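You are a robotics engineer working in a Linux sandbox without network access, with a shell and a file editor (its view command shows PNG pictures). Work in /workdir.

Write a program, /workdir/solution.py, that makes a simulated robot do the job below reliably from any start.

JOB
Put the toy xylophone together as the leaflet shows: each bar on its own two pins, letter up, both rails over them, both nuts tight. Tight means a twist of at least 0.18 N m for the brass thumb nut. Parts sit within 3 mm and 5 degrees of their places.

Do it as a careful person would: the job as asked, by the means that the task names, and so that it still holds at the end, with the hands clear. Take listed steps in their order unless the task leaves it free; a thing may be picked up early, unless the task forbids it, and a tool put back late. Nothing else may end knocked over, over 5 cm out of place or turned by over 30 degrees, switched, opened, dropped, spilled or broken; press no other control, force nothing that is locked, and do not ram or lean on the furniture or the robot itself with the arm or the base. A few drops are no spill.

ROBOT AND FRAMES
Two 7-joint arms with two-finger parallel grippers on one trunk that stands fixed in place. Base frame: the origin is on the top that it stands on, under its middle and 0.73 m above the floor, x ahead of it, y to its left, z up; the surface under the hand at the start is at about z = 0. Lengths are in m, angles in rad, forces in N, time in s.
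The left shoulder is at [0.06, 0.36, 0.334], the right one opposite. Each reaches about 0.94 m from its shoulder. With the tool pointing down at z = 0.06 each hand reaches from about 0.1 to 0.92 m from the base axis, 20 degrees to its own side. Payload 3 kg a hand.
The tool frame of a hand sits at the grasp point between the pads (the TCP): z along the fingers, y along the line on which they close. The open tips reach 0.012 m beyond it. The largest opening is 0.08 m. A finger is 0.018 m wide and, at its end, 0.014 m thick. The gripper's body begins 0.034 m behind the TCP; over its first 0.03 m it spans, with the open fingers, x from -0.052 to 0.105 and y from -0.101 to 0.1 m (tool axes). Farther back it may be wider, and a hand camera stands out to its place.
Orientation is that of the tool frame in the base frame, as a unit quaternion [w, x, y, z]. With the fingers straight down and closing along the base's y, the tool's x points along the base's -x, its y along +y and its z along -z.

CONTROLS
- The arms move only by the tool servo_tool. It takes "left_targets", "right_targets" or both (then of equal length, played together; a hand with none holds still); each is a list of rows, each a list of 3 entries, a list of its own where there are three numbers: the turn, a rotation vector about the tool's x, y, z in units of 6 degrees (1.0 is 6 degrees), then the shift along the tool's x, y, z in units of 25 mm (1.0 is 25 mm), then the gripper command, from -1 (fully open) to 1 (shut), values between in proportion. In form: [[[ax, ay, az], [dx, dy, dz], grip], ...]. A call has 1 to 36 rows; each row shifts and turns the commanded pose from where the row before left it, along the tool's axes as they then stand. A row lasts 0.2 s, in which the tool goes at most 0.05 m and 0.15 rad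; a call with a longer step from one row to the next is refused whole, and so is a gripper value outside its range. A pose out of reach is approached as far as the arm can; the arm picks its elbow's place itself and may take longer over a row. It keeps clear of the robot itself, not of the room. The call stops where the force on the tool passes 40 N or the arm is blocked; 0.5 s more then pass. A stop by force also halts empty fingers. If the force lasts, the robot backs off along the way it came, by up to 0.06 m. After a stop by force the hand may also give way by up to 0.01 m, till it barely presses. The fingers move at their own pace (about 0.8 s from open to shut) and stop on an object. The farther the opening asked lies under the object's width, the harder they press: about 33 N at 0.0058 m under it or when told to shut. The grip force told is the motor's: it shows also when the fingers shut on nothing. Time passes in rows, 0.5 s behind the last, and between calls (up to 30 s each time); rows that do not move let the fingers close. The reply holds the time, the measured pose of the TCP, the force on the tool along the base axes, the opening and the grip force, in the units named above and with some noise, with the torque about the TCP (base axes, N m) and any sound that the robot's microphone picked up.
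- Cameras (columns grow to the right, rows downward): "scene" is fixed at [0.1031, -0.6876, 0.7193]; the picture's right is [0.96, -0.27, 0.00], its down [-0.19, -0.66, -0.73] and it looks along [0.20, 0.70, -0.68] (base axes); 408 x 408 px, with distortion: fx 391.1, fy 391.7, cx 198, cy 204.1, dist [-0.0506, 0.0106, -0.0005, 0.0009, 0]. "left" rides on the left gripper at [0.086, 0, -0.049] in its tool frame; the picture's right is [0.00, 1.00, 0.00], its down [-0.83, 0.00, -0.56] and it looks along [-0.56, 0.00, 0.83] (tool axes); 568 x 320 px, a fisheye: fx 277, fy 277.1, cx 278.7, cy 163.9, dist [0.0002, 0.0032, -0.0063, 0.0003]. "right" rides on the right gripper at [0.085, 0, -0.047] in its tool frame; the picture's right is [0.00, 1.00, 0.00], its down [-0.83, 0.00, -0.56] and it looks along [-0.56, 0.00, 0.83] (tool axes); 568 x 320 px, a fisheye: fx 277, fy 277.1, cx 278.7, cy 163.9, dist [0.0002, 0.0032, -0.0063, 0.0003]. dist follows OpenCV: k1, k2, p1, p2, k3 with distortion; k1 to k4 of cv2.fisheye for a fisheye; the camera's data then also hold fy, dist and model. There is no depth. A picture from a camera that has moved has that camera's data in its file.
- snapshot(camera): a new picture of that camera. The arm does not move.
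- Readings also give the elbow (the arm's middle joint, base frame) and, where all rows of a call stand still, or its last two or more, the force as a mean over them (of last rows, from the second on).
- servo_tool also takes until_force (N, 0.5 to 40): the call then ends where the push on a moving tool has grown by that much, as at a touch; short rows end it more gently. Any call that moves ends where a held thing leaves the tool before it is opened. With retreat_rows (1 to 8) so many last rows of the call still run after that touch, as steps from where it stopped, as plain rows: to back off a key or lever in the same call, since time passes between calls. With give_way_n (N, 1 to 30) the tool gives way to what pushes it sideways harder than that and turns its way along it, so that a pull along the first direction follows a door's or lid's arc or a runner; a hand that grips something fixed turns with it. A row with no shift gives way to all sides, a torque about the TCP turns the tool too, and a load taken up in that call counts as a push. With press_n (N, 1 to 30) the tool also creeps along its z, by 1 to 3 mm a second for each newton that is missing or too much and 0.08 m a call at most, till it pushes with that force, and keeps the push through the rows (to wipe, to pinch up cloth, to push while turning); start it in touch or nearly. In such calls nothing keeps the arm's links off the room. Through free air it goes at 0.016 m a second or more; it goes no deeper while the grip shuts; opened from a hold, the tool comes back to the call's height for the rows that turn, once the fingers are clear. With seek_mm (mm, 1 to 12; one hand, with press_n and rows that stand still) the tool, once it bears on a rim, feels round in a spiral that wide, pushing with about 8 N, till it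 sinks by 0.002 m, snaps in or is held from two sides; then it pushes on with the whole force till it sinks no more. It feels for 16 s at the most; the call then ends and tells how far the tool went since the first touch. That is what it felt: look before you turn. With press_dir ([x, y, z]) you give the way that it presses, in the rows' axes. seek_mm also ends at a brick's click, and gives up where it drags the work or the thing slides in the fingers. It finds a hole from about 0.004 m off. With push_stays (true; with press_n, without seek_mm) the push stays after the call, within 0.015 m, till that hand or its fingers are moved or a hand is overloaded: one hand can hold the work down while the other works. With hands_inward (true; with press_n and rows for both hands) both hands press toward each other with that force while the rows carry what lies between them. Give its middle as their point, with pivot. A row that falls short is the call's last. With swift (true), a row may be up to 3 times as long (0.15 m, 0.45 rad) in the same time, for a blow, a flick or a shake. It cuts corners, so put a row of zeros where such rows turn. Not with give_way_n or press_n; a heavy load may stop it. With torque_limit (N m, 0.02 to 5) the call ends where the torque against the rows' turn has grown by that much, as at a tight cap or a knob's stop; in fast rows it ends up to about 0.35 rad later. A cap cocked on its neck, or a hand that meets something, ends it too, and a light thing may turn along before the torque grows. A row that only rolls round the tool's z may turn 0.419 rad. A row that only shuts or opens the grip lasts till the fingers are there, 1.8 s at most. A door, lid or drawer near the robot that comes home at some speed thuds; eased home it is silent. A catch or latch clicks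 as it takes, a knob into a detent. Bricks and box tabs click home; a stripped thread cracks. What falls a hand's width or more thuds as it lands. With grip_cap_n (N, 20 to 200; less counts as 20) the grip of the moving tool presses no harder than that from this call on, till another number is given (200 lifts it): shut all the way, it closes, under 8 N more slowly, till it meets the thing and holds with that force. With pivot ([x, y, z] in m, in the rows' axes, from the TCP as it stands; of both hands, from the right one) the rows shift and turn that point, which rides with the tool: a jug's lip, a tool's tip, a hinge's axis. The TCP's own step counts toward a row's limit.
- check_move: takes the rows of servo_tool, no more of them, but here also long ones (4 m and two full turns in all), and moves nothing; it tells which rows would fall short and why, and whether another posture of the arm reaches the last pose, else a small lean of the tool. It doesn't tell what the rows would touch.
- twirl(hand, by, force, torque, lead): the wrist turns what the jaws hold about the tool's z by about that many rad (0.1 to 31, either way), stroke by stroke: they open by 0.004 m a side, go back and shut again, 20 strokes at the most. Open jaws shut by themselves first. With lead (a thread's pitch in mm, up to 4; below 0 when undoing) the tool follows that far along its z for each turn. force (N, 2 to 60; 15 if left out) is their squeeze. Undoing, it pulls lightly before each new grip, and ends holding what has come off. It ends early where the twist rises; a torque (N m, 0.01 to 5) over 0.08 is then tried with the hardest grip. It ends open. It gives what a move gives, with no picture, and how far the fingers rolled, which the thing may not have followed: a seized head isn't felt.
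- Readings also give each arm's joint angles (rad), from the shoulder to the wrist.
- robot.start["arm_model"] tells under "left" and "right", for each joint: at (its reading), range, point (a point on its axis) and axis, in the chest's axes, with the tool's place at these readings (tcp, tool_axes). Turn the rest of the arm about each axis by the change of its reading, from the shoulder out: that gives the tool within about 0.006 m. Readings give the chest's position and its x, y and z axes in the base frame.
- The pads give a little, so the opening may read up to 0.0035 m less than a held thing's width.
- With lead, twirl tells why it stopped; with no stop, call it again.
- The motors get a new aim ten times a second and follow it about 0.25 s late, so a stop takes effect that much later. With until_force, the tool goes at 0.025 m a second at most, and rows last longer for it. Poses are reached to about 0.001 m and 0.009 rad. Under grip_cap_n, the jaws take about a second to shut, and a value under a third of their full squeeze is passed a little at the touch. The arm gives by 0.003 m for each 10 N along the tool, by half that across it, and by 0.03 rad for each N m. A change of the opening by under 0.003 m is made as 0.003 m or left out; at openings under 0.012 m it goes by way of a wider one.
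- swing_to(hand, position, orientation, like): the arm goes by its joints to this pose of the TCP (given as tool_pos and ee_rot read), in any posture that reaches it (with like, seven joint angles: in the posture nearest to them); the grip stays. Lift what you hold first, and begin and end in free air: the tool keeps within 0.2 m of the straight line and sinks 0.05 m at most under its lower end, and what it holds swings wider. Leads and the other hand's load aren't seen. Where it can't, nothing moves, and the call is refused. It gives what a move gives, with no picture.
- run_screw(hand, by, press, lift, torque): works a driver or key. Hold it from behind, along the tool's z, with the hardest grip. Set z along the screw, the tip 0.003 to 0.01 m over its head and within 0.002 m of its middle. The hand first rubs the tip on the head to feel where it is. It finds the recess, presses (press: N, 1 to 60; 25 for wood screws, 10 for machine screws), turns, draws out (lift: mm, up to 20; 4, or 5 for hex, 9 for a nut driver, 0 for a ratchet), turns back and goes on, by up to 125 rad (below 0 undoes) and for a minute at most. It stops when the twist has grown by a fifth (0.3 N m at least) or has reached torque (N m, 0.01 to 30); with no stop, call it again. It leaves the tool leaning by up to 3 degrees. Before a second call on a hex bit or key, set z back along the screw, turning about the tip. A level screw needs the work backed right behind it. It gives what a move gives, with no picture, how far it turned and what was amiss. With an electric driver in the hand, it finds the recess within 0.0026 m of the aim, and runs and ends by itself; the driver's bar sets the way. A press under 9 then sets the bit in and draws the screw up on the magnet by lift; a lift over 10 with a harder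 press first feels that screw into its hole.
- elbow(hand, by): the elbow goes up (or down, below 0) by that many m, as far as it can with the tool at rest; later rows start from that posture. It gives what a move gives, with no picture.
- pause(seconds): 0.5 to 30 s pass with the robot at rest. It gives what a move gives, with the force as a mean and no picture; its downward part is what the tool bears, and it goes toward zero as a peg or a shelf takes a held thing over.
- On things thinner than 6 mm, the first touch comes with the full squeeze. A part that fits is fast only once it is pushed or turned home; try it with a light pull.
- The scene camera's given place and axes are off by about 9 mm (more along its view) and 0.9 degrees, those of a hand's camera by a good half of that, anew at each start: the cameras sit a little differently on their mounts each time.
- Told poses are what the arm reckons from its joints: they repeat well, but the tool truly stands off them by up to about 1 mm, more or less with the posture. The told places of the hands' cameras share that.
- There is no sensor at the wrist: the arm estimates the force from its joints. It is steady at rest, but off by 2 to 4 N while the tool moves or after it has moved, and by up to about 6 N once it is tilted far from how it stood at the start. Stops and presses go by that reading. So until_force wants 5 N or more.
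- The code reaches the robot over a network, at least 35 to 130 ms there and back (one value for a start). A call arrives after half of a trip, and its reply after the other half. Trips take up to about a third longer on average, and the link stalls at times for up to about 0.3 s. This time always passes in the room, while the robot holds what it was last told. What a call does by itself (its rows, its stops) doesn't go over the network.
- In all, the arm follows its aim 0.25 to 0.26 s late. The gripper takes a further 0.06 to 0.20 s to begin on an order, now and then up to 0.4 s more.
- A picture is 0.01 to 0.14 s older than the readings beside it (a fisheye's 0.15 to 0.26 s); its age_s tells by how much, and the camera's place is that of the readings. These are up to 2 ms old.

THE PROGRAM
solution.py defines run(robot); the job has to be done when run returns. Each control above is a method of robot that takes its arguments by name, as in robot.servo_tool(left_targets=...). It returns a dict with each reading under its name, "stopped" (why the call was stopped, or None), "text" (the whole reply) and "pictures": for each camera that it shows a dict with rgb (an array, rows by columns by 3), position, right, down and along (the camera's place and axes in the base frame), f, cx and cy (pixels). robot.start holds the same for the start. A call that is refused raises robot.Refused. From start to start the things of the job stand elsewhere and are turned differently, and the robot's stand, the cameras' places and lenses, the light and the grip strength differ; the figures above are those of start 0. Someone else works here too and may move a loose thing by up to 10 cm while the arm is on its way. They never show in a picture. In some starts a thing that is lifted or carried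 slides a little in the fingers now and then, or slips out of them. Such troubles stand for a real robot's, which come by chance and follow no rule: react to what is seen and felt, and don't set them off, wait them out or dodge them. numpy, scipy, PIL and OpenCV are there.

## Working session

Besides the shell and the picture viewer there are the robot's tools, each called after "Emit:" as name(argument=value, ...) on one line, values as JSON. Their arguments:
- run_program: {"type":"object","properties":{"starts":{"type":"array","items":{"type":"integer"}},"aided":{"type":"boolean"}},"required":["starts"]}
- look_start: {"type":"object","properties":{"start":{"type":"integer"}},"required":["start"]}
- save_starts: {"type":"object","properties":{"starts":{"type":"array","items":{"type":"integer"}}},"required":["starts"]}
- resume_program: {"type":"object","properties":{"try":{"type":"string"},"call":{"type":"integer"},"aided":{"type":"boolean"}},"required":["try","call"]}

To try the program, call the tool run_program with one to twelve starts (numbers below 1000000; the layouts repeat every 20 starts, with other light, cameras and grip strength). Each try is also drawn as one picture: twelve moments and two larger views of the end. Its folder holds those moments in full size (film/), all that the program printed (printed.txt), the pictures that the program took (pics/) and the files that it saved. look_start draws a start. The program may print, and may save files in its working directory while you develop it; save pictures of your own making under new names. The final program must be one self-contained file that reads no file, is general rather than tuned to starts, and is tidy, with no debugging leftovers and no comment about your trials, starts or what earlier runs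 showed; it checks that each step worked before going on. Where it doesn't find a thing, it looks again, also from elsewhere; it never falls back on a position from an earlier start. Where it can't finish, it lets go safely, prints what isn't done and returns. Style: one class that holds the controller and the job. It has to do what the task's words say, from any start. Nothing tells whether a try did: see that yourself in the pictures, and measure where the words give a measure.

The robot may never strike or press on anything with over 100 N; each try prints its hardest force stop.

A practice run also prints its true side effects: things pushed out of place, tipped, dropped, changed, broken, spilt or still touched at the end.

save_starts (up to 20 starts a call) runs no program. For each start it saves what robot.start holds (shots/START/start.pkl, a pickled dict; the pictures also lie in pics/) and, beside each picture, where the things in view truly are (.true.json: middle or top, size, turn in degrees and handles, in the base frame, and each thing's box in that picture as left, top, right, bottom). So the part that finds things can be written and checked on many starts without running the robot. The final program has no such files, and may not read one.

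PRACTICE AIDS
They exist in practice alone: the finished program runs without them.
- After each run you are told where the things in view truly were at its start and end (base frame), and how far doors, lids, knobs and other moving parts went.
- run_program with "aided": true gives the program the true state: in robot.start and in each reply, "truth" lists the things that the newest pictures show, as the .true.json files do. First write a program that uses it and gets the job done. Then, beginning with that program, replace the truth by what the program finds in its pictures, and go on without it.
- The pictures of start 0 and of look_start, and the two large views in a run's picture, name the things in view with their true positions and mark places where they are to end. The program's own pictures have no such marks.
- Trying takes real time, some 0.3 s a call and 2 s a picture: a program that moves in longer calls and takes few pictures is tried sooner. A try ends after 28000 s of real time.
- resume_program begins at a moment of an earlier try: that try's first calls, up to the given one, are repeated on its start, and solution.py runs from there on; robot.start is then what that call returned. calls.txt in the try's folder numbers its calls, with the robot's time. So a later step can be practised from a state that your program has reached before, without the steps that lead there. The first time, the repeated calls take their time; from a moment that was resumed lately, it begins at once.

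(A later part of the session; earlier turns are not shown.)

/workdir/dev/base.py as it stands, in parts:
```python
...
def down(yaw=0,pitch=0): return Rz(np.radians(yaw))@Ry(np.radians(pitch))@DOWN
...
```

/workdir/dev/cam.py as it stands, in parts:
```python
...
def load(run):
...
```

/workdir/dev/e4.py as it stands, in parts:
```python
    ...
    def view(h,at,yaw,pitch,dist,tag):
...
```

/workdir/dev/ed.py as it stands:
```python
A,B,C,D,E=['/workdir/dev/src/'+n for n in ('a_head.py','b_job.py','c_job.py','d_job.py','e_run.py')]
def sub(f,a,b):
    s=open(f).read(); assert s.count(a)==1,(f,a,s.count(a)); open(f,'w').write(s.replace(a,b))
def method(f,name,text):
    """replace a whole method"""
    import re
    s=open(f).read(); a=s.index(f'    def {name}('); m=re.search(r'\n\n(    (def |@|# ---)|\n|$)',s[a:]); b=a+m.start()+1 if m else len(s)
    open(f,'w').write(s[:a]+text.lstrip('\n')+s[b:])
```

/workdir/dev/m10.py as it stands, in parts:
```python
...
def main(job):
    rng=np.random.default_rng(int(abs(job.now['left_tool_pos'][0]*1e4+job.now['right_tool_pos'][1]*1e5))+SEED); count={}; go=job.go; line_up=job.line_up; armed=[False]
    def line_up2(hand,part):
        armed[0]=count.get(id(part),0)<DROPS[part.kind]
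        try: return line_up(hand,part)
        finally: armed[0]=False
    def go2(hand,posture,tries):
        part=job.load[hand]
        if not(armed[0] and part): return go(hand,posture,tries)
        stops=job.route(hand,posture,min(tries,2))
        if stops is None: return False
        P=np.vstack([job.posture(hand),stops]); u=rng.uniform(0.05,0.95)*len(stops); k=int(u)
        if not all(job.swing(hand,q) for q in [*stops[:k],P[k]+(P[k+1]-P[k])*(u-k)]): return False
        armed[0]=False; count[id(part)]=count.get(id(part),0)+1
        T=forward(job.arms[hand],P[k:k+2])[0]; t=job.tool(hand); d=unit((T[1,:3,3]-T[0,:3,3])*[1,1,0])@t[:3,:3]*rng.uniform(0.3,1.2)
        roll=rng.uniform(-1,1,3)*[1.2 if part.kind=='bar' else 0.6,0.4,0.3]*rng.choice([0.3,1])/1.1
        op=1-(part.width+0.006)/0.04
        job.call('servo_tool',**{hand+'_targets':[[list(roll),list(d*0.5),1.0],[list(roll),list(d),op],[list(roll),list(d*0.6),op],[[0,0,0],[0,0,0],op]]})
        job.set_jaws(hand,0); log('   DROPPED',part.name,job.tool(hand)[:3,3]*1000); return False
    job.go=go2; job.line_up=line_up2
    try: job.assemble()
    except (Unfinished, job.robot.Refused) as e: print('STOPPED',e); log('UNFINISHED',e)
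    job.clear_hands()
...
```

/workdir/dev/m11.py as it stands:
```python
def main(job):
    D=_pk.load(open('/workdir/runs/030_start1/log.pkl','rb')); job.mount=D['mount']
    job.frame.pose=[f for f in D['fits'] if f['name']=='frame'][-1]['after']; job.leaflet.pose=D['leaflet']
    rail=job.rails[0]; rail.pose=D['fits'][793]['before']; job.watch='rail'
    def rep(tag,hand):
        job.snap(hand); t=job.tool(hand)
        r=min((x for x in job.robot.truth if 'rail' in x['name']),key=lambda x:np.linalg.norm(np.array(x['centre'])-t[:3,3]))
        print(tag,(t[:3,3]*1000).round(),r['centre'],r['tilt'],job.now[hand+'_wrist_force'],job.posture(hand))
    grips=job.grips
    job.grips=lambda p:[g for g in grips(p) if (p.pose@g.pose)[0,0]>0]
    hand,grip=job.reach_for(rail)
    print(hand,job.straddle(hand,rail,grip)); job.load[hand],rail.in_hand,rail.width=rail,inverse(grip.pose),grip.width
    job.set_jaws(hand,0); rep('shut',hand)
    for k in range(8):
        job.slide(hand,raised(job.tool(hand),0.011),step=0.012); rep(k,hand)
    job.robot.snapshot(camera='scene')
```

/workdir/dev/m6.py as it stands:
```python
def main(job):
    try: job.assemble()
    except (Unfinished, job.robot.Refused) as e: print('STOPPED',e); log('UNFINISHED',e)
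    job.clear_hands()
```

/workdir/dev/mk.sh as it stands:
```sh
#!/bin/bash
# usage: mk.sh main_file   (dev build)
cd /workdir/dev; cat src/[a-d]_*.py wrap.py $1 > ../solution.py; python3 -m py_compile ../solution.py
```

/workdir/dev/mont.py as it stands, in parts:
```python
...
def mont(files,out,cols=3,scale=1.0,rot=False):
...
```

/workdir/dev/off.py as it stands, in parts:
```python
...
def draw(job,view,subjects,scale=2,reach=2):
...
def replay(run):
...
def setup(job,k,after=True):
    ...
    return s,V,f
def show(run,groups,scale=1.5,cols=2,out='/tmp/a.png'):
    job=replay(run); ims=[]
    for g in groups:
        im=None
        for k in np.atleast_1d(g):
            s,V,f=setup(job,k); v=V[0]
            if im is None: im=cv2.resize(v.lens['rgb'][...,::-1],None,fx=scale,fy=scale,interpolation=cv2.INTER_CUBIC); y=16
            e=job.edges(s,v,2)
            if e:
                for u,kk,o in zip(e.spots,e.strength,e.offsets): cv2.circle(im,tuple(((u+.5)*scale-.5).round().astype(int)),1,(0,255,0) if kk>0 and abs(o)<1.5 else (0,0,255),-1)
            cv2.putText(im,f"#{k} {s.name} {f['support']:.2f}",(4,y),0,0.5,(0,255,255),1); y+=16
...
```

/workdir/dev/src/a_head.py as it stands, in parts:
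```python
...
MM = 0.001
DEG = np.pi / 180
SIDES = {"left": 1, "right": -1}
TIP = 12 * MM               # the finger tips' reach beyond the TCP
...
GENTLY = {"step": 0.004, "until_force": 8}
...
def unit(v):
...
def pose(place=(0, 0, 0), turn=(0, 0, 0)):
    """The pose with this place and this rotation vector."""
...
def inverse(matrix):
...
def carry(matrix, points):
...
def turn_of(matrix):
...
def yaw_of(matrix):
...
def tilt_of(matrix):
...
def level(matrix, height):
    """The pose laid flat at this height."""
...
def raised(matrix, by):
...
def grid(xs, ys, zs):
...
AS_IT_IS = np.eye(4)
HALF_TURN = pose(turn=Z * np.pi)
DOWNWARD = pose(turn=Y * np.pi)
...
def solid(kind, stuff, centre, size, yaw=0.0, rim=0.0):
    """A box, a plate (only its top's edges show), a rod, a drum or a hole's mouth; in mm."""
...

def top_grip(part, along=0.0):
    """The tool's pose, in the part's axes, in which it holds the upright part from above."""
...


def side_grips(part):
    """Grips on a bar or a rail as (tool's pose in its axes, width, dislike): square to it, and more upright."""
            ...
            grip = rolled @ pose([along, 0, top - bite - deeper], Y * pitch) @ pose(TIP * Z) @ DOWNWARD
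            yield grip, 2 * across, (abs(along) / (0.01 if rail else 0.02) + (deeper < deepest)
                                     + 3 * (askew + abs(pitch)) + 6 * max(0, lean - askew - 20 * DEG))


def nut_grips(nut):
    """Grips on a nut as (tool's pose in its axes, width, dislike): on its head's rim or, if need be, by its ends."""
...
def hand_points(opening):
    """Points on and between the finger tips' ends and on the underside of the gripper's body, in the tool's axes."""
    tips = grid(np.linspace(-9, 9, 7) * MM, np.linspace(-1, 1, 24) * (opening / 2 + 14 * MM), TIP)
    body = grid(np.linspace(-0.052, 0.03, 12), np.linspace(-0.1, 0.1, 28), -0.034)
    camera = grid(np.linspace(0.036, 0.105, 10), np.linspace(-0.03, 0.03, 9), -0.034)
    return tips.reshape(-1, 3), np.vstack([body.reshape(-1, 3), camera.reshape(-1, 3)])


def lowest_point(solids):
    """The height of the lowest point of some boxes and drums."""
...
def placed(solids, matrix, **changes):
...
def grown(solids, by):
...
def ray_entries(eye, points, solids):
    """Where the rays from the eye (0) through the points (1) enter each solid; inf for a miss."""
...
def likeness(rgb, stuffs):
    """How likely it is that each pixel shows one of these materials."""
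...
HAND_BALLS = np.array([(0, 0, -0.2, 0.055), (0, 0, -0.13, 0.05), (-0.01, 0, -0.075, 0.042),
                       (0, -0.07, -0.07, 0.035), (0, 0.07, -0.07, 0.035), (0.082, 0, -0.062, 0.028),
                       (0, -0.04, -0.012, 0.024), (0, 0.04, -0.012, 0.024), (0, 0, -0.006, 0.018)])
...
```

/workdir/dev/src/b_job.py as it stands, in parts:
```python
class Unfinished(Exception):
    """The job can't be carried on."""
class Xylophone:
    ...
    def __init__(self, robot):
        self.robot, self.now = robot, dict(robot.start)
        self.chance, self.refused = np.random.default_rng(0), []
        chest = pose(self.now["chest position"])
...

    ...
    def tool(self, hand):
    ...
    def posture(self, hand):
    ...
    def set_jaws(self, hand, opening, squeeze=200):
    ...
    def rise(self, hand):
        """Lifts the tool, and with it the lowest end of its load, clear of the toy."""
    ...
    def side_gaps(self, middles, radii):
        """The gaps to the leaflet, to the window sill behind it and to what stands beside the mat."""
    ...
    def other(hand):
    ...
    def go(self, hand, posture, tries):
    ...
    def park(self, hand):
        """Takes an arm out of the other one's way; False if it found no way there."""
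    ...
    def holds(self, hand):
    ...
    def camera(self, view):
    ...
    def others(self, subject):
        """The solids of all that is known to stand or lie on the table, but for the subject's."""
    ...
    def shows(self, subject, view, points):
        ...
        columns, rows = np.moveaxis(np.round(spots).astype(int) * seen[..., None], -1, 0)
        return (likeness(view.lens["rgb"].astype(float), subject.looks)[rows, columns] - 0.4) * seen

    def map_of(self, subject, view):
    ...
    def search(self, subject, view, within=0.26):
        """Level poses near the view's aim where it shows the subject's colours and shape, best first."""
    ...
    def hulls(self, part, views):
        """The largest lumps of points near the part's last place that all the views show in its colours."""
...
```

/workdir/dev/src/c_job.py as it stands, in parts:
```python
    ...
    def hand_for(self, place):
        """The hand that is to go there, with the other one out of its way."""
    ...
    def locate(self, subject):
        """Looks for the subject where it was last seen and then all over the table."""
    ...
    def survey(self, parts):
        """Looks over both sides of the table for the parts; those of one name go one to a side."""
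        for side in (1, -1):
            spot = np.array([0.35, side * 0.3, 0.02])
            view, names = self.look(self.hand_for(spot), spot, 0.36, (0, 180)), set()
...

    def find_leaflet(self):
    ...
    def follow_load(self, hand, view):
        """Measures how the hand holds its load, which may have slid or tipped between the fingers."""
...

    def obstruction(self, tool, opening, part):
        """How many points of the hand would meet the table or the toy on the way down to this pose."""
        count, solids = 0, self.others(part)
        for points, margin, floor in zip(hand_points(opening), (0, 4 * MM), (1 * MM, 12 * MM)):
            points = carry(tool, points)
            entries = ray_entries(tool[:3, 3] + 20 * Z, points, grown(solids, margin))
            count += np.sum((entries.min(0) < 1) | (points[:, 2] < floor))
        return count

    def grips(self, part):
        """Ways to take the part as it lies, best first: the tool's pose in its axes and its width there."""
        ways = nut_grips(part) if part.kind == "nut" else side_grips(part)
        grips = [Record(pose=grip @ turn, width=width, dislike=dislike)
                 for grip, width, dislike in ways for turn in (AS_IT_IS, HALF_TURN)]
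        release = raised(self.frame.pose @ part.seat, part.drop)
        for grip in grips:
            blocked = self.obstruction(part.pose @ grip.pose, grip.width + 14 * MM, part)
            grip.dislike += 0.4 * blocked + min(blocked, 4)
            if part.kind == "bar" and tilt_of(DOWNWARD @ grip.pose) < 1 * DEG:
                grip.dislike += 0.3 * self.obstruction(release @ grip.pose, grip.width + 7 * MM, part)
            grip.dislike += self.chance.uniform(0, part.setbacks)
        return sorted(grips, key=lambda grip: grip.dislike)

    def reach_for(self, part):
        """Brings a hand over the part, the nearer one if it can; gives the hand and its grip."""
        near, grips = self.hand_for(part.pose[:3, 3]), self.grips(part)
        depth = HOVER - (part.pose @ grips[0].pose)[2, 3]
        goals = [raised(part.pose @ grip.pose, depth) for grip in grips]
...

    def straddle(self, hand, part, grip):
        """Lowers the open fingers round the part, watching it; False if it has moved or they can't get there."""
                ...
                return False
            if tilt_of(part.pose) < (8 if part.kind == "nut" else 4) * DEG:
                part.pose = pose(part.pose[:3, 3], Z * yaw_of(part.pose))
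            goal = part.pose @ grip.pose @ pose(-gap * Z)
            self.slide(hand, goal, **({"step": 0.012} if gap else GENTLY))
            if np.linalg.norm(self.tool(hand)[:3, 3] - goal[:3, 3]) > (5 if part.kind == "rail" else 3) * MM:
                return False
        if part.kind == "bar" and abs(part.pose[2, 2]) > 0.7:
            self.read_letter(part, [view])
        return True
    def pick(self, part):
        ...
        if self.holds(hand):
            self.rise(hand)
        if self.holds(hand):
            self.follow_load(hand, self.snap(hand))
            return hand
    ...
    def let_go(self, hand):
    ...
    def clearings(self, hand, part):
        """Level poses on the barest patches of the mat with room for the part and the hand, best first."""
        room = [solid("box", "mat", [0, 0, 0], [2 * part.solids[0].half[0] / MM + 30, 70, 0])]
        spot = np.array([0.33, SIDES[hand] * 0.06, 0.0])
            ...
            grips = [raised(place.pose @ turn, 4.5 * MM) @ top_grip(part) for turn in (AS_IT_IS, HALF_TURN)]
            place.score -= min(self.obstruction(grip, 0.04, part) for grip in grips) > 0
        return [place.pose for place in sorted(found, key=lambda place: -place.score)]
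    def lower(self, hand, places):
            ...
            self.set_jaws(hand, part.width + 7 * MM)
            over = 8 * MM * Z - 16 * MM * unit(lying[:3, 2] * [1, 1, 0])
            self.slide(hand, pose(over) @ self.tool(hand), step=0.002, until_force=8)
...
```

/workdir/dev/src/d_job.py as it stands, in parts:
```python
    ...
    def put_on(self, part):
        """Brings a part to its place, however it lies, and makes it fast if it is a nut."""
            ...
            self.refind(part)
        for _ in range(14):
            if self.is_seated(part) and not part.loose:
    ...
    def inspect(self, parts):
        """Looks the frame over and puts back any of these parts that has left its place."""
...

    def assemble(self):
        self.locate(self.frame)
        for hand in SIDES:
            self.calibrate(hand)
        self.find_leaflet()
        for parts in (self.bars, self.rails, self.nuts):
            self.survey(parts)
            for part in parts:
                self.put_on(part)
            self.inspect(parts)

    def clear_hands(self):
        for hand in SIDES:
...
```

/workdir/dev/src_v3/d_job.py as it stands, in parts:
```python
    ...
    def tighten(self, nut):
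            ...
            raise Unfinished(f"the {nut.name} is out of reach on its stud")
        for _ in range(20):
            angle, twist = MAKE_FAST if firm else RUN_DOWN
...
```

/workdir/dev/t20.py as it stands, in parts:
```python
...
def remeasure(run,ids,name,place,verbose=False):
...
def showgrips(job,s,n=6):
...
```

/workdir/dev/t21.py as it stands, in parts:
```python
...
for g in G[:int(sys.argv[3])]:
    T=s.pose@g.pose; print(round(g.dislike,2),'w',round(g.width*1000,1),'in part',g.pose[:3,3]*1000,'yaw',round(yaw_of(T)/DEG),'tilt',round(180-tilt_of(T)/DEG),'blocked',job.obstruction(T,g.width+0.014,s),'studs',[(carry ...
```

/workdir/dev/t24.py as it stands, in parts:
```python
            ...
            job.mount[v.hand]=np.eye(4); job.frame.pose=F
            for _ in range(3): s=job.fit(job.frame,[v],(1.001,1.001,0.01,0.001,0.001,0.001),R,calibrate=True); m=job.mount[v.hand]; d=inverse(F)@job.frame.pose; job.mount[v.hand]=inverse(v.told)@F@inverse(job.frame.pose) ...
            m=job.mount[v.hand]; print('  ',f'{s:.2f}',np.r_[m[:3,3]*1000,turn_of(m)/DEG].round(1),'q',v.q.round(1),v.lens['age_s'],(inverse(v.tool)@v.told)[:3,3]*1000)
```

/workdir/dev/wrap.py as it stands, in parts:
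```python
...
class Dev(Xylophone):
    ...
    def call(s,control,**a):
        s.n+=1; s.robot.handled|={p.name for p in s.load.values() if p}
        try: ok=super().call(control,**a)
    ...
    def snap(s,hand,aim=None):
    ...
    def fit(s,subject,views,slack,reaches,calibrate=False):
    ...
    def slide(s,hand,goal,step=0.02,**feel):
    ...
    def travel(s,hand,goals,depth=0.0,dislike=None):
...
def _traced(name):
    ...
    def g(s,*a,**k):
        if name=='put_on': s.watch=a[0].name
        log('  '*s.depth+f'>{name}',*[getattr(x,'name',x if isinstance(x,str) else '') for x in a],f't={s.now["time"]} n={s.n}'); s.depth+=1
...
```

```bash
cd /workdir/dev; cat > /tmp/x.py <<'E'
from off import *
job=replay('030_start1'); job.leaflet.pose=job.D['leaflet']; s,V,f=setup(job,1403,False)
print(job.leaflet.pose[:3,3],s.pose[:3,3],s.pose[:3,2])
G=job.grips(s)
for g in G:
    T=s.pose@g.pose
    if abs(T[2,1])>0.05: continue
    tips,body=[carry(T,p) for p in hand_points(g.width+0.014)]
    n=[int(np.sum(ray_entries(T[:3,3]+20*Z,p,grown(job.others(s),m)).min(0)<1)) for p,m in ((tips,0),(body,0.004))]
    print(round(g.dislike,2),'lean',round(np.degrees(np.arcsin(T[2,0]))),'z',round(T[2,3]*1000,1),'tips',round(tips[:,2].min()*1000,1),'body',round(body[:,2].min()*1000),n)
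E
python3 /tmp/x.py 2>&1 | head -30 || true; cp /tmp/x.py t26.py; python3 t26.py | head -30
```

```text
Traceback (most recent call last):
  File "/tmp/x.py", line 1, in <module>
    from off import *
ModuleNotFoundError: No module named 'off'
[ 0.48 -0.02  0.  ] [ 0.38 -0.02  0.01] [-0.87  0.5  -0.  ]
5.86 lean 5 z 20.8 tips 8.1 body 50 [0, 3]
7.35 lean 10 z 20.7 tips 7.3 body 45 [0, 4]
7.35 lean -10 z 20.7 tips 7.3 body 36 [0, 4]
11.26 lean -5 z 20.8 tips 8.1 body 46 [0, 14]
11.97 lean 0 z 20.8 tips 8.8 body 55 [0, 16]
13.09 lean 5 z 20.8 tips 8.1 body 50 [0, 19]
14.6 lean 10 z 20.7 tips 7.3 body 45 [0, 23]
17.3 lean 0 z 20.9 tips 8.7 body 54 [0, 27]
17.57 lean 0 z 20.8 tips 8.8 body 55 [0, 30]
18.29 lean -5 z 20.8 tips 8.1 body 46 [0, 32]
20.9 lean 0 z 20.9 tips 8.7 body 54 [0, 36]
23.31 lean 15 z 20.6 tips 6.7 body 40 [0, 45]
26.43 lean 20 z 20.4 tips 6.0 body 35 [0, 53]
28.2 lean -10 z 20.7 tips 7.3 body 36 [0, 57]
30.34 lean 25 z 20.1 tips 5.5 body 29 [0, 63]
32.91 lean -15 z 20.6 tips 6.7 body 26 [0, 69]
33.85 lean 30 z 19.8 tips 4.9 body 23 [0, 72]
36.96 lean 35 z 19.5 tips 4.5 body 18 [0, 80]
38.43 lean -20 z 20.4 tips 6.0 body 16 [0, 83]
42.88 lean 40 z 19.1 tips 4.1 body 12 [0, 82]
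43.14 lean -25 z 20.1 tips 5.5 body 7 [0, 93]
46.65 lean -30 z 19.8 tips 4.9 body -3 [0, 101]
49.76 lean -35 z 19.5 tips 4.5 body -13 [0, 108]
50.88 lean -40 z 19.1 tips 4.1 body -22 [0, 111]
```

```bash
cd /workdir/dev; grep -n "leaflet" ../runs/030_start12/out.txt | head -3; sed -n '766,775p' ../runs/030_start12/out.txt | cut -c1-200; cat > t26.py <<'E'
from off import *
import json
job=replay('030_start12'); job.leaflet.pose=job.D['leaflet']; F=job.D['fits']; V=job.D['views']
k=max((i for i in range(len(F)) if F[i]['name']=='teal bar' and len(F[i]['views'])==3),key=lambda i:(F[i]['views'][0],F[i]['support']))
s,vs,f=setup(job,k); print(job.leaflet.pose[:3,3],yaw_of(job.leaflet.pose)/DEG,s.pose[:3,3],yaw_of(s.pose)/DEG)
for n in range(20):
  for g in glob.glob(f'/workdir/shots/{n}/**/*scene*.true.json',recursive=True):
    t=json.load(open(g)); t=t.get('things',t) if isinstance(t,dict) else t
    print(n,[(x['centre'],x['yaw']) for x in t if 'leaflet' in x['name'] or 'frame' in x['name']],end='; ')
print()
for g in job.grips(s)[:60:6]:
    T=s.pose@g.pose; m=carry(T,HAND_BALLS[:,:3])[None]
    print(round(g.dislike,1),T[:3,3]*1000,round(yaw_of(T)/DEG),[x.round(3) for x in job.side_gaps(m,HAND_BALLS[:,3])])
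mont([draw(job,v,[s],1) for v in vs],'/tmp/a.png',2,1)
E
python3 t26.py
```

```text
     fit#355 v105 teal bar 0.64 [ 401.7 -188.     5.7] r[ 33.3 -31.9 -74.2] d [ 1.1 -7.9 -2.2] r[-47.4  -1.2   0.7] 
  <measure True
  >pick teal bar t=1226.0 n=704
    >reach_for teal bar t=1226.0 n=704
       travel right None [ 383.6 -157.8  158.8] q [-0.8 -1.1  1.5  2.7  1.3  1.2  0.8] risk [0.2] calls 0 cpu 8.9
       travel left None [463.2 419.5 361.7] q [-0.2 -0.4  0.   2.4  0.   1.1 -0.1] risk [0.] calls 0 cpu 8.8
UNFINISHED the teal bar is out of reach
>set_down left t=1244.7 n=707
<set_down None
>set_down right t=1244.7 n=707
[ 0.46 -0.04  0.  ] 0.0 [ 0.4  -0.19  0.01] -79.24310458442173
0 [([0.266, 0.02, 0.035], 6.0), ([0.615, 0.043, 0.133], -89.0)]; 1 [([0.264, 0.009, 0.035], -88.0), ([0.573, -0.001, 0.133], -91.0)]; 2 [([0.283, 0.027, 0.035], -90.0), ([0.615, 0.045, 0.133], -88.0)]; 3 [([0.308, 0.008, 0.035], -104.0), ([0.603, -0.061, 0.133], -91.0)]; 4 [([0.352, 0.027, 0.035], -90.0), ([0.608, -0.048, 0.133], -88.0)]; 5 [([0.296, 0.012, 0.035], -94.0), ([0.602, 0.01, 0.133], -90.0)]; 6 [([0.356, 0.013, 0.035], 100.0), ([0.604, 0.015, 0.133], -90.0)]; 7 [([0.273, 0.063, 0.035], -85.0), ([0.614, 0.052, 0.133], -89.0)]; 8 [([0.275, 0.002, 0.035], -93.0), ([0.604, 0.001, 0.133], -90.0)]; 9 [([0.28, 0.009, 0.035], -91.0), ([0.615, 0.034, 0.133], -88.0)]; 10 [([0.357, 0.009, 0.035], -91.0), ([0.624, 0.021, 0.133], -89.0)]; 11 [([0.224, -0.041, 0.035], 180.0), ([0.608, 0.008, 0.133], -91.0)]; 12 [([0.26, -0.039, 0.035], -89.0), ([0.556, -0.038, 0.133], -89.0)]; 13 [([0.353, 0.013, 0.035], -81.0), ([0.61, 0.034, 0.133], -91.0)]; 14 [([0.32, -0.016, 0.035], 97.0), ([0.62, 0.006, 0.133], -90.0)]; 15 [([0.325, 0.026, 0.035], 8.0), ([0.611, 0.034, 0.133], -89.0)]; 16 [([0.295, 0.009,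 0.035], -170.0), ([0.62, -0.006, 0.133], -90.0)]; 17 [([0.372, 0.008, 0.035], 75.0), ([0.621, -0.012, 0.133], -88.0)]; 18 [([0.289, 0.011, 0.035], -78.0), ([0.618, -0.025, 0.133], -92.0)]; 19 [([0.283, 0.006, 0.035], -88.0), ([0.617, -0.013, 0.133], -88.0)]; 
24.7 [ 398.32 -173.21   16.13] -79 [array([-0.01]), array([0.11]), array([0.34])]
26.4 [ 402.52 -195.32   17.8 ] -79 [array([-0.01]), array([0.11]), array([0.32])]
27.7 [ 401.57 -190.28   17.42] 101 [array([-0.01]), array([0.11]), array([0.38])]
30.2 [ 395.19 -156.72   14.88] 101 [array([-0.01]), array([0.12]), array([0.42])]
35.5 [ 393.35 -147.03   14.15] 101 [array([-0.]), array([0.12]), array([0.43])]
```

View /tmp/a.png

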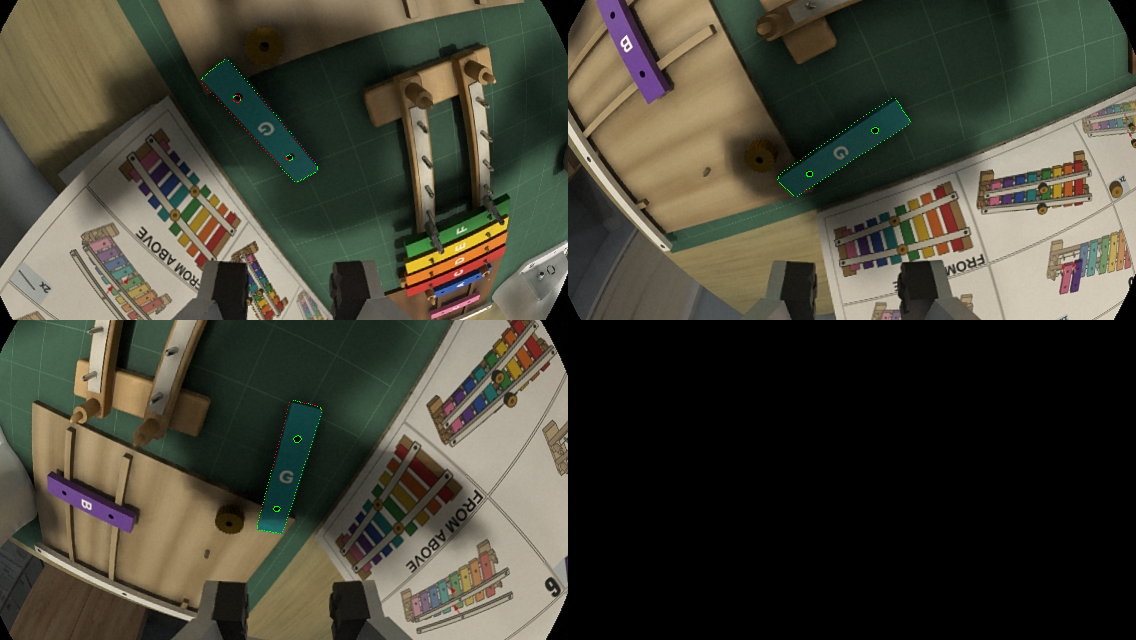

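```bash
cd /workdir/dev; cp -r src src_v6; python3 sum2.py 030_start6 | grep "^1946" | cut -c200-700;  sed -n '2340,2410p' ../runs/030_start6/out.txt | grep -v "fit#.* 0\.[0-4]" | cut -c1-200 | head -32; python3 - <<'E'
from off import *
import re
L=open('/workdir/runs/030_start6/out.txt').read().split('\n')
ids=sorted({int(m.group(1)) for l in L[2345:2410] for m in [re.search(r'fit#\d+ v(\d+)',l)] if m}); print(ids)
job=replay('030_start6'); V=job.D['views']
mont([V[i].lens['rgb'][...,::-1] for i in range(ids[-1]-1,ids[-1]+3)],'/tmp/a.png',2,1)
E
```

```text
687) LOCATE-keeper M-FAIL@2439(0.06 z36 t0 e772) M-FAIL@2469(0.44 z36 t0 e539) M-FAIL@2499(0.38 z36 t0 e539) M-FAIL@2529(0.44 z36 t0 e539) M@2558(0.54 z36 t0 e153) pick-FAIL M-FAIL@2630( z36 t0 e364) LOCATE-keeper M-FAIL@2641( z36 t0 e364) M-FAIL@2651( z36 t0 e364) M-FAIL@2661( z36 t0 e364) M@2690(0.55 z36 t0 e154) pick-FAIL M-FAIL@2757( z36 t0 e364) LOCATE-keeper M-FAIL@2768( z36 t0 e364) M@2797(0.59 z36 t0 e217) pick-FAIL M-FAIL@2864( z36 t0 e364) LOCATE-keeper M-FAIL@2875( z36 t0 e364) M-FAIL@
  >pick keeper rail t=2704.4 n=1669
    >reach_for keeper rail t=2704.4 n=1669
       swing 0 tilt 11 11 1 rot 36 z 0.32 0.12 0.12 dev 0.02 [-0.6 -0.8  1.1  2.5  0.9  1.1  0.8] [-0.3 -0.3  0.6  0.   0.5  0.   0.5] [383.7 -62.  115. ] err 0.15
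       travel right 0 [383.6 -61.6 114.5] q [-1.  -0.5  1.9  2.6  0.8  0.6  1.6] risk [0.1] calls 9 cpu 0.8
      TRUTH [('frame', [0.363, 0.014, 0.035], 0, 102.0), ('bar', [0.338, 0.131, 0.036], 0, 102.0)]
     slide True [383.  -62.4  96.8] err [ 0.2 -0.8  0.4] [0.14, -0.02, 0.0] F [1.1, -1.3, -2.6] op 0.0229 q [-1.1 -0.5  2.   2.5  0.9  0.5  1.5]
      TRUTH [('frame', [0.363, 0.014, 0.035], 0, 102.0), ('bar', [0.338, 0.131, 0.036], 0, 102.0)]
     fit#998 v275 keeper rail 0.92 [377.3 -25.5  48.6] r[-72.7  61.4 -62.2] d [ 0.  -0.2 -0. ] r[ 0.  0. -0.] 
     slide True [383.5 -62.1  61.9] err [0.4 0.7 0.4] [-0.02, -0.04, 0.02] F [1.9, -0.3, -1.4] op 0.0229 q [-1.3 -0.6  2.2  2.5  1.   0.5  1.4]
     slide True [383.9 -61.4 115. ] err [ 0.  -0.1 -0.6] [-0.0, 0.0, 0.07] F [2.0, -0.1, -1.8] op 0.0078 q [-1.1 -0.4  1.9  2.6  0.8  0.6  1.6]
      TRUTH [('frame', [0.363, 0.014, 0.035], 0, 102.0), ('bar', [0.338, 0.131, 0.036], 0, 102.0)]
     fit#999 v276 keeper rail 0.93 [377.7 -25.  100.5] r[-72.9  61.1 -62. ] d [ 0.   0.5 -0.2] r[ 0.  -0.4 -0.1] 
  <pick right
  >set_down right t=2732.2 n=1691
    >lower right  t=2732.2 n=1691
       travel right 6 [ 366.6 -413.1  126.2] q [-1.6 -0.9  1.4  2.8  1.4  1.4 -1.3] risk [0.6] calls 4 cpu 6.3
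       slide True [ 366.6 -413.7   53.2] err [-0.2  0.3 -0.7] [-0.04, 0.11, 0.42] F [0.3, -0.1, -0.7] op 0.0078 q [-1.8 -0.9  1.8  2.8  1.6  1.2 -1.4]
       STOP servo_tool stopped in row 8 (right hand): the force on the tool changed by as much as was asked; the commanded pose now l
       slide False [ 366.6 -413.7   37.2] err [0.2 0.6 1.4] [0.07, -0.01, -0.19] F [1.5, 0.3, 0.0] op 0.0078 q [-1.9 -0.9  1.9  2.7  1.6  1.2 -1.4]
       slide True [ 366.3 -429.1   46.6] err [-0.  -0.1 -0.4] [-0.0, -0.0, -0.0] F [1.0, 1.0, -1.1] op 0.0155 q [-1.9 -0.9  1.8  2.7  1.6  1.2 -1.4]
    <lower True
     slide True [ 366.3 -429.1  115. ] err [ 0.2 -0.7  0.8] [-0.11, 0.0, -0.0] F [1.7, 0.4, -2.2] op 0.0155 q [-1.7 -0.9  1.5  2.8  1.4  1.3 -1.3]
  <set_down None
  >measure keeper rail t=2756.8 n=1701
     travel right 8 [ 353.1 -473.4  224.6] q [-1.4 -1.1  1.1  2.8  1.   1.3 -3.1] risk [0.5] calls 2 cpu 0.7
      TRUTH [('frame', [0.363, 0.014, 0.035], 0, 102.0), ('bar', [0.338, 0.131, 0.036], 0, 102.0)]
     travel right 4 [ 334.4 -425.8  203.9] q [-1.5 -1.3  1.3  2.8  1.   1.6 -0.7] risk [0.3] calls 2 cpu 1.0
      TRUTH [('frame', [0.363, 0.014, 0.035], 0, 102.0), ('bar', [0.338, 0.131, 0.036], 0, 102.0)]
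     swing 0 tilt 15 15 0 rot 91 z 0.20 0.20 0.22 dev 0.00 [-1.5 -1.3  1.3  2.8  1.   1.6 -0.7] [ 0.4 -0.  -0.1  0.1  0.1 -0.2  1.8] [ 352.5 -372.9  224.4] err 0.43
     travel right 2 [ 392.6 -287.2  248.5] q [-1.6  1.1  2.   2.6 -1.   1.6 -3.2] risk [0.1] calls 10 cpu 2.2
      TRUTH [('frame', [0.363, 0.014, 0.035], 0, 102.0), ('bar', [0.338, 0.131, 0.036], 0, 102.0)]
  <measure False
[275, 276, 277]
```

View /tmp/a.png

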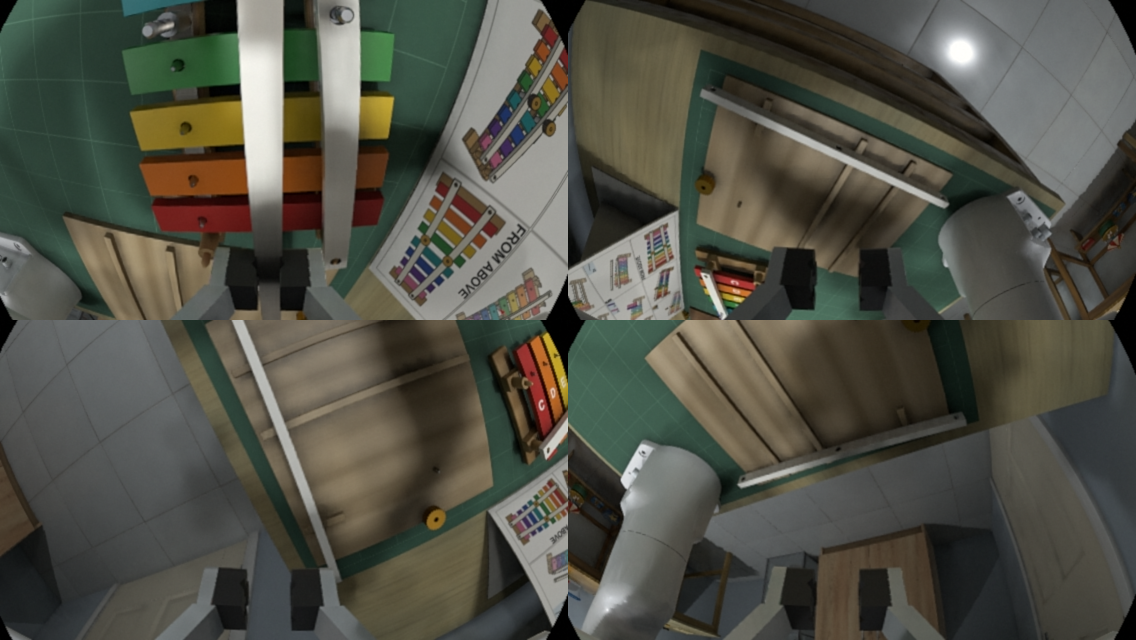

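```bash
cd /workdir/dev; cat > t26.py <<'E'
from t20 import *
job=replay('030_start6'); F=job.D['fits']; V=job.D['views']; job.leaflet.pose=job.D['leaflet']
k=[i for i,f in enumerate(F) if f['views'][0]==277][0]
s,vs,f=setup(job,k,False); print(s.pose[:3,3],[ (round(F[i]['support'],2)) for i in range(k,k+60) if F[i]['views'][0]==277])
for c in job.hulls(s,vs): print(len(c),c.min(0),c.max(0))
ims=[]
for v in vs:
    l=likeness(v.lens['rgb'].astype(float),s.looks); ims.append(cv2.cvtColor((l*255).astype(np.uint8),8))
b=max((i for i in range(k,k+60) if F[i]['views'][0]==277),key=lambda i:F[i]['support']); s.pose=F[b]['after']; print(s.pose)
mont(ims+[draw(job,v,[s],1) for v in vs],'/tmp/a.png',3,1)
E
python3 t26.py
```

```text
[ 0.33 -0.42  0.03] [0.13, 0.08, 0.06, 0.0, 0.0, 0.08, 0.0, 0.02, 0.04, 0.0, 0.0, 0.0, 0.0, 0.03, 0.04, 0.03, 0.0, 0.0, 0.0, 0.0, 0.0, 0.09, 0.0, 0.08, 0.04, 0.03, 0.14, 0.13, 0.0, 0.21, 0.18, 0.2, 0.0, 0.06, 0.0, 0.03, 0.16, 0.06]
72558 [ 0.14 -0.61  0.  ] [ 0.5  -0.33  0.08]
1794 [ 0.46 -0.53  0.  ] [ 0.52 -0.48  0.08]
[[ 0.2   0.97  0.16  0.53]
 [-0.06  0.18 -0.98 -0.52]
 [-0.98  0.18  0.09 -0.08]
 [ 0.    0.    0.    1.  ]]
```

View /tmp/a.png

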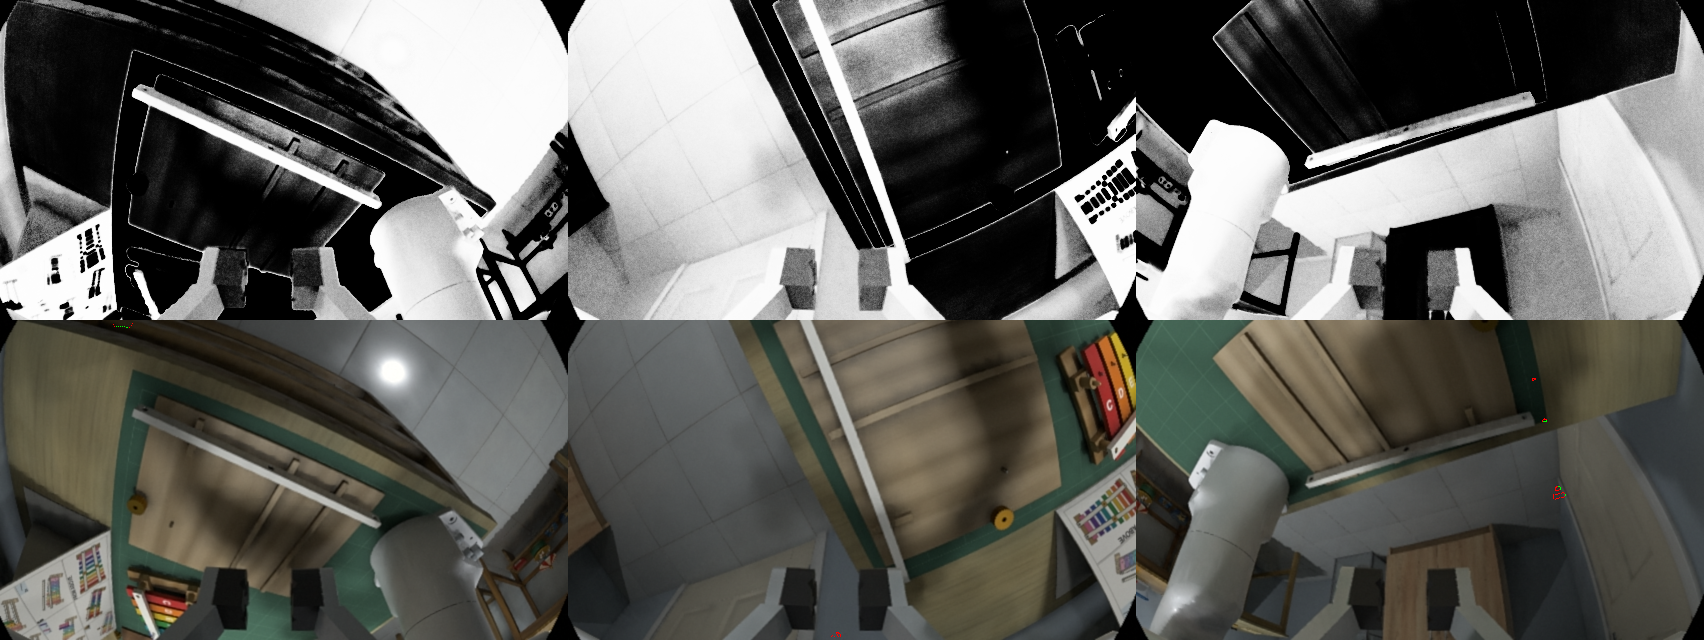

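```bash
cd /workdir/dev; cat > /tmp/e.py <<'E'
import sys; sys.path.insert(0,'/workdir/dev')
from ed import *
# hand's points: the fingers' backs too
sub(A,'''    """Points on and between the finger tips' ends and on the underside of the gripper's body, in the tool's axes."""
    tips = grid(np.linspace(-9, 9, 7) * MM, np.linspace(-1, 1, 24) * (opening / 2 + 14 * MM), TIP)
''','''    """Points on and between the finger tips' ends, and on the rest of the hand's underside, in the tool's axes."""
    tips = grid(np.linspace(-9, 9, 7) * MM, np.linspace(-1, 1, 24) * (opening / 2 + 14 * MM), TIP)
    backs = grid(np.linspace(-8, 8, 3) * MM, np.array([-1, 1]) * (opening / 2 + 19 * MM), -14 * MM)
''')
sub(A,'''np.vstack([body.reshape(-1, 3), camera.reshape(-1, 3)])''','''np.vstack([points.reshape(-1, 3) for points in (backs, body, camera)])''')
sub(A,'''def top_grip(part, along=0.0):''','''def settled(part):
    """The part's pose without a lean so slight that it is more likely a flaw of the measurement."""
    up = part.pose[2, :3]
    if part.kind == "nut":
        return part.pose if abs(up[2]) < np.cos(8 * DEG) else pose(part.pose[:3, 3], X * np.pi * (up[2] < 0))
    lean = (np.arctan2(-up[1], up[2]) + np.pi / 4) % (np.pi / 2) - np.pi / 4
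    return part.pose @ pose(turn=X * lean * (abs(lean) < 5 * DEG))


def top_grip(part, along=0.0):''')
sub(A,'''            yield grip, 2 * across, (abs(along) / (0.01 if rail else 0.02) + (deeper < deepest)
                                     + 3 * (askew + abs(pitch)) + 6 * max(0, lean - askew - 20 * DEG))''',
'''            yield grip, 2 * across, (abs(along) / (0.01 if rail else 0.02) + 5 * (abs(along) > 0.045)
                                     + (deeper < deepest) + 3 * (askew + abs(pitch))
                                     + 6 * max(0, lean - askew - 20 * DEG))''')
method(C,'obstruction','''
    def obstruction(self, tool, opening, part):
        """A dislike that grows with how deep the hand would run into the table or the toy on its way down."""
        depth, solids = 0.0, self.others(part)
        for points, margin, floor in zip(hand_points(opening), (0, 4 * MM), (0, 12 * MM)):
            points = carry(tool, points)
            entry = ray_entries(tool[:3, 3] + 20 * Z, points, grown(solids, margin)).min()
            depth = max(depth, 20 * (1 - entry), floor - points[:, 2].min())
        return 4 * (depth > 1.5 * MM) + depth / (3 * MM)
''')
method(C,'grips','''
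    def grips(self, part):
        """Ways to take the part as it lies, best first: the tool's pose in its axes and its width there."""
        ways = nut_grips(part) if part.kind == "nut" else side_grips(part)
        grips = [Record(pose=grip @ turn, width=width, dislike=dislike)
                 for grip, width, dislike in ways for turn in (AS_IT_IS, HALF_TURN)]
        release = raised(self.frame.pose @ part.seat, part.drop)
        for grip in grips:
            grip.dislike += self.obstruction(part.pose @ grip.pose, grip.width + 14 * MM, part)
            if part.kind == "bar" and tilt_of(DOWNWARD @ grip.pose) < 1 * DEG:
                grip.dislike += 0.5 * self.obstruction(release @ grip.pose, grip.width + 7 * MM, part)
            grip.dislike += 0.4 * max(0, -grip.pose[2, 0])      # to stand it up, the camera would have to dip
            grip.dislike += self.chance.uniform(0, part.setbacks)
        return sorted(grips, key=lambda grip: grip.dislike)
''')
sub(C,'''        near, grips = self.hand_for(part.pose[:3, 3]), self.grips(part)
''','''        part.pose = settled(part)
        near, grips = self.hand_for(part.pose[:3, 3]), self.grips(part)
''')
sub(C,'''            if tilt_of(part.pose) < (8 if part.kind == "nut" else 4) * DEG:
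                part.pose = pose(part.pose[:3, 3], Z * yaw_of(part.pose))
''','''            part.pose = settled(part)
''')
sub(C,'''(5 if part.kind == "rail" else 3) * MM:
                return False
''','''(5 if part.kind == "rail" else 3) * MM:
                self.fell_short.append(self.posture(hand))
                return False
''')
sub(B,"self.chance, self.refused = np.random.default_rng(0), []","self.chance, self.refused, self.fell_short = np.random.default_rng(0), [], []")
sub(B,'''        self.rise(hand)
        self.refused = []
        for tries''','''        self.rise(hand)
        self.refused = self.fell_short[-6:]
        for tries''')
method(C,'pick','''
    def way_off_foot(self, hand, part):
        """The shift that takes the part's nearest end clear of the arm's foot, which could catch it."""
        ends = carry(part.pose, np.outer([-1, 1], X) * part.solids[0].half)
        away = min((ends - self.arms[hand].points[0]) * [1, 1, 0], key=np.linalg.norm)
        return unit(away) * max(0, 0.108 - np.linalg.norm(away))

    def pick(self, part):
        """Takes a part from above by its sides; gives the hand that holds it, or None."""
        hand, grip = self.reach_for(part)
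        if self.straddle(hand, part, grip):
            away = self.way_off_foot(hand, part)
            if part.home is None:
                part.home = pose(away) @ level(part.pose, lowest_point(placed(part.solids[:2], part.pose)))
            self.load[hand], part.in_hand, part.width = part, inverse(grip.pose), grip.width
            self.set_jaws(hand, 0)
            if self.holds(hand) and away.any():
                self.slide(hand, pose(away + 7 * MM * Z) @ self.tool(hand), **GENTLY)
        if self.holds(hand):
            self.rise(hand)
        if self.holds(hand):
            self.follow_load(hand, self.snap(hand))
            return hand
        self.let_go(hand)
        return None
''')
sub(C,'''        room = [solid("box", "mat", [0, 0, 0], [2 * part.solids[0].half[0] / MM + 30, 70, 0])]''',
'''        room = [solid("box", "mat", [0, 0, 0], [max(130, 2 * part.solids[0].half[0] / MM + 30), 80, 0])]''')
sub(C,"place.score -= min(self.obstruction(grip, 0.04, part) for grip in grips) > 0","place.score -= min(self.obstruction(grip, 0.04, part) for grip in grips) > 1")
sub(C,"over = 8 * MM * Z - 16 * MM","over = 2 * MM * Z - 16 * MM")
sub(B,'''        return (likeness(view.lens["rgb"].astype(float), subject.looks)[rows, columns] - 0.4) * seen
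''','''        shown = likeness(view.lens["rgb"].astype(float), subject.looks) - 0.4
        if subject.kind == "rail":      # the floor and the robot are as pale, but broader
            broad = ndimage.minimum_filter(ndimage.uniform_filter(shown, 5), 33) > 0
            shown[ndimage.maximum_filter(broad, 41) & (shown > 0)] = 0
        return shown[rows, columns] * seen
''')
sub(D,"for _ in range(14):","for _ in range(20):")
method(D,'assemble','''
    def assemble(self):
        self.locate(self.frame)
        for hand in SIDES:
            self.calibrate(hand)
        self.find_leaflet()
        for parts, sought in ((self.bars, self.bars + self.rails), (self.rails, self.rails), (self.nuts, self.nuts)):
            self.survey([part for part in sought if part.pose is None])
            for part in parts:
                self.put_on(part)
            self.inspect(parts)
''')
sub(C,'''        for side in (1, -1):
            spot = np.array([0.35, side * 0.3, 0.02])''','''        for side in (1, -1) if parts else ():
            spot = np.array([0.35, side * 0.3, 0.02])''')
method(C,'calibrate','''
    def views_round(self, hand):
        """Three views between which only the last joint turns, so that the arm's own errors stay the same."""
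        views, middle = [], self.arms[hand].limits[:, 6].mean()
        for roll in middle + np.array([2.1, 0, -2.1]) * np.copysign(1, self.posture(hand)[6] - middle):
            if self.go(hand, np.r_[self.posture(hand)[:6], roll], 0):
                views.append(self.snap(hand))
        return views

    def calibrate(self, hand):
        """Finds how the hand's camera sits on its mount, from views round two places over the frame."""
        self.park(self.other(hand))
        for _ in range(3):
            frame, views = level(self.frame.pose, 0), []
            ends = sorted((carry(frame, np.array([x, 0, 0])) for x in (-0.05, 0.05)), key=lambda end: end[0])
            if self.travel(hand, [pose(ends[0] + 0.17 * Z, Z * yaw) @ DOWNWARD for yaw in range(6)]) is not None:
                views += self.views_round(hand)
                self.slide(hand, pose(ends[1] + 0.13 * Z, turn_of(self.tool(hand))))
                views += self.views_round(hand)
            self.frame.pose, self.mount[hand] = frame, np.eye(4)
            if len(views) > 3 and self.fit(self.frame, views, (8, 8, 0.1, 0.1, 0.1, 3),
                                           (18, 15, 12, 10, 7, 5, 5, 4, 3, 3), calibrate=True) > 0.6:
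                return
            self.mount[hand] = np.eye(4)
            self.locate(self.frame)
        raise Unfinished(f"the {hand} camera's pictures don't agree with the frame")
''')
E
python3 /tmp/e.py; python3 - <<'E'
from t20 import *
job,s,vs=remeasure('030_start6',(277,278,279),'keeper rail',(0.33,-0.42,0.03)); showgrips(job,s,3)
for run,ids,name,p in (('029_start12',(41,42,43),'yellow bar',(0.28,0,0.1)),('029_start3',(92,93,94),'green bar',(0.32,0.01,0.1))):
    job,s,vs=remeasure(run,ids,name,p); showgrips(job,s,3)
print(job.arms['left'].limits, job.arms['left'].points[0])
E
python3 t21.py 030_start3 235 5
```

```text
True [ 330.09 -408.05   24.02] 88.8887207692696
30 0.23304438591003418
0.0 w 9.0 in part [ 0.  13.5  0. ] tool tilt 1 inhand 90 blocked 0.0
0.0 w 9.0 in part [ 0.  13.5  0. ] tool tilt 1 inhand 90 blocked 0.0
0.71 w 9.0 in part [-7.15 13.5   0.  ] tool tilt 1 inhand 90 blocked 0.0
True [292.66  -6.96  41.6 ] 129.42731876794582
90 0.6199569702148438
2.26 w 19.0 in part [16.41 -4.19 -2.18] tool tilt 12 inhand 117 blocked 0.0
2.26 w 19.0 in part [16.41 -4.19 -2.18] tool tilt 12 inhand 117 blocked 0.0
2.7 w 19.0 in part [-25.26  -4.19  -2.18] tool tilt 12 inhand 117 blocked 0.0
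True [307.09 -26.48  42.29] 40.97058899175317
120 1.0927414894104004
1.52 w 25.4 in part [0.   3.45 6.23] tool tilt 12 inhand 29 blocked 0.0
1.52 w 25.4 in part [0.   3.45 6.23] tool tilt 12 inhand 29 blocked 0.0
1.67 w 25.4 in part [-3.    3.45  6.23] tool tilt 12 inhand 29 blocked 0.0
[[-2.86 -1.73 -2.86  0.1  -2.86 -0.58 -3.65]
 [ 2.86  1.73  2.86  3.04  2.86  3.12  2.08]] [0.06 0.36 0.33]
tool [385.1 -23.4 115.4] 49.793920737467914 part [385.19 -23.71   4.46] frame [307.46   7.13  -0.19]
7.2 w 24.0 in part [-26.55   0.    10.  ] yaw -130 tilt 3 blocked 5.870855490657686 studs [array([ 69., 107., -60.]), array([ 38.,  44., -57.])]
10.2 w 24.0 in part [-37.11   0.    10.  ] yaw -130 tilt 3 blocked 5.75937458459563 studs [array([ 80., 107., -60.]), array([ 48.,  44., -57.])]
13.05 w 24.0 in part [ 0.  0. 10.] yaw -130 tilt 3 blocked 13.047902064780455 studs [array([ 42., 107., -60.]), array([ 11.,  44., -57.])]
13.05 w 24.0 in part [ 0.  0. 10.] yaw 50 tilt 3 blocked 13.047973135079731 studs [array([ -42., -107.,  -60.]), array([-11., -44., -57.])]
13.21 w 24.0 in part [-3.32  0.   10.  ] yaw -130 tilt 3 blocked 13.047094744153808 studs [array([ 46., 107., -60.]), array([ 15.,  44., -57.])]
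```

```bash
cd /workdir/dev; python3 - <<'E'
from ed import *
sub('wrap.py',"        s.n+=1; s.robot.handled|=","        if s.now['time']>getattr(s,'cap',2600): s.cap=1e9; raise Unfinished('time cap')\n        s.n+=1; s.robot.handled|=")
sub('wrap.py',"        if name=='put_on': s.watch=a[0].name","        if name in('put_on','pick','measure'): s.watch=a[0].name")
E
./mk.sh m6.py
```

```text
(no output)
```

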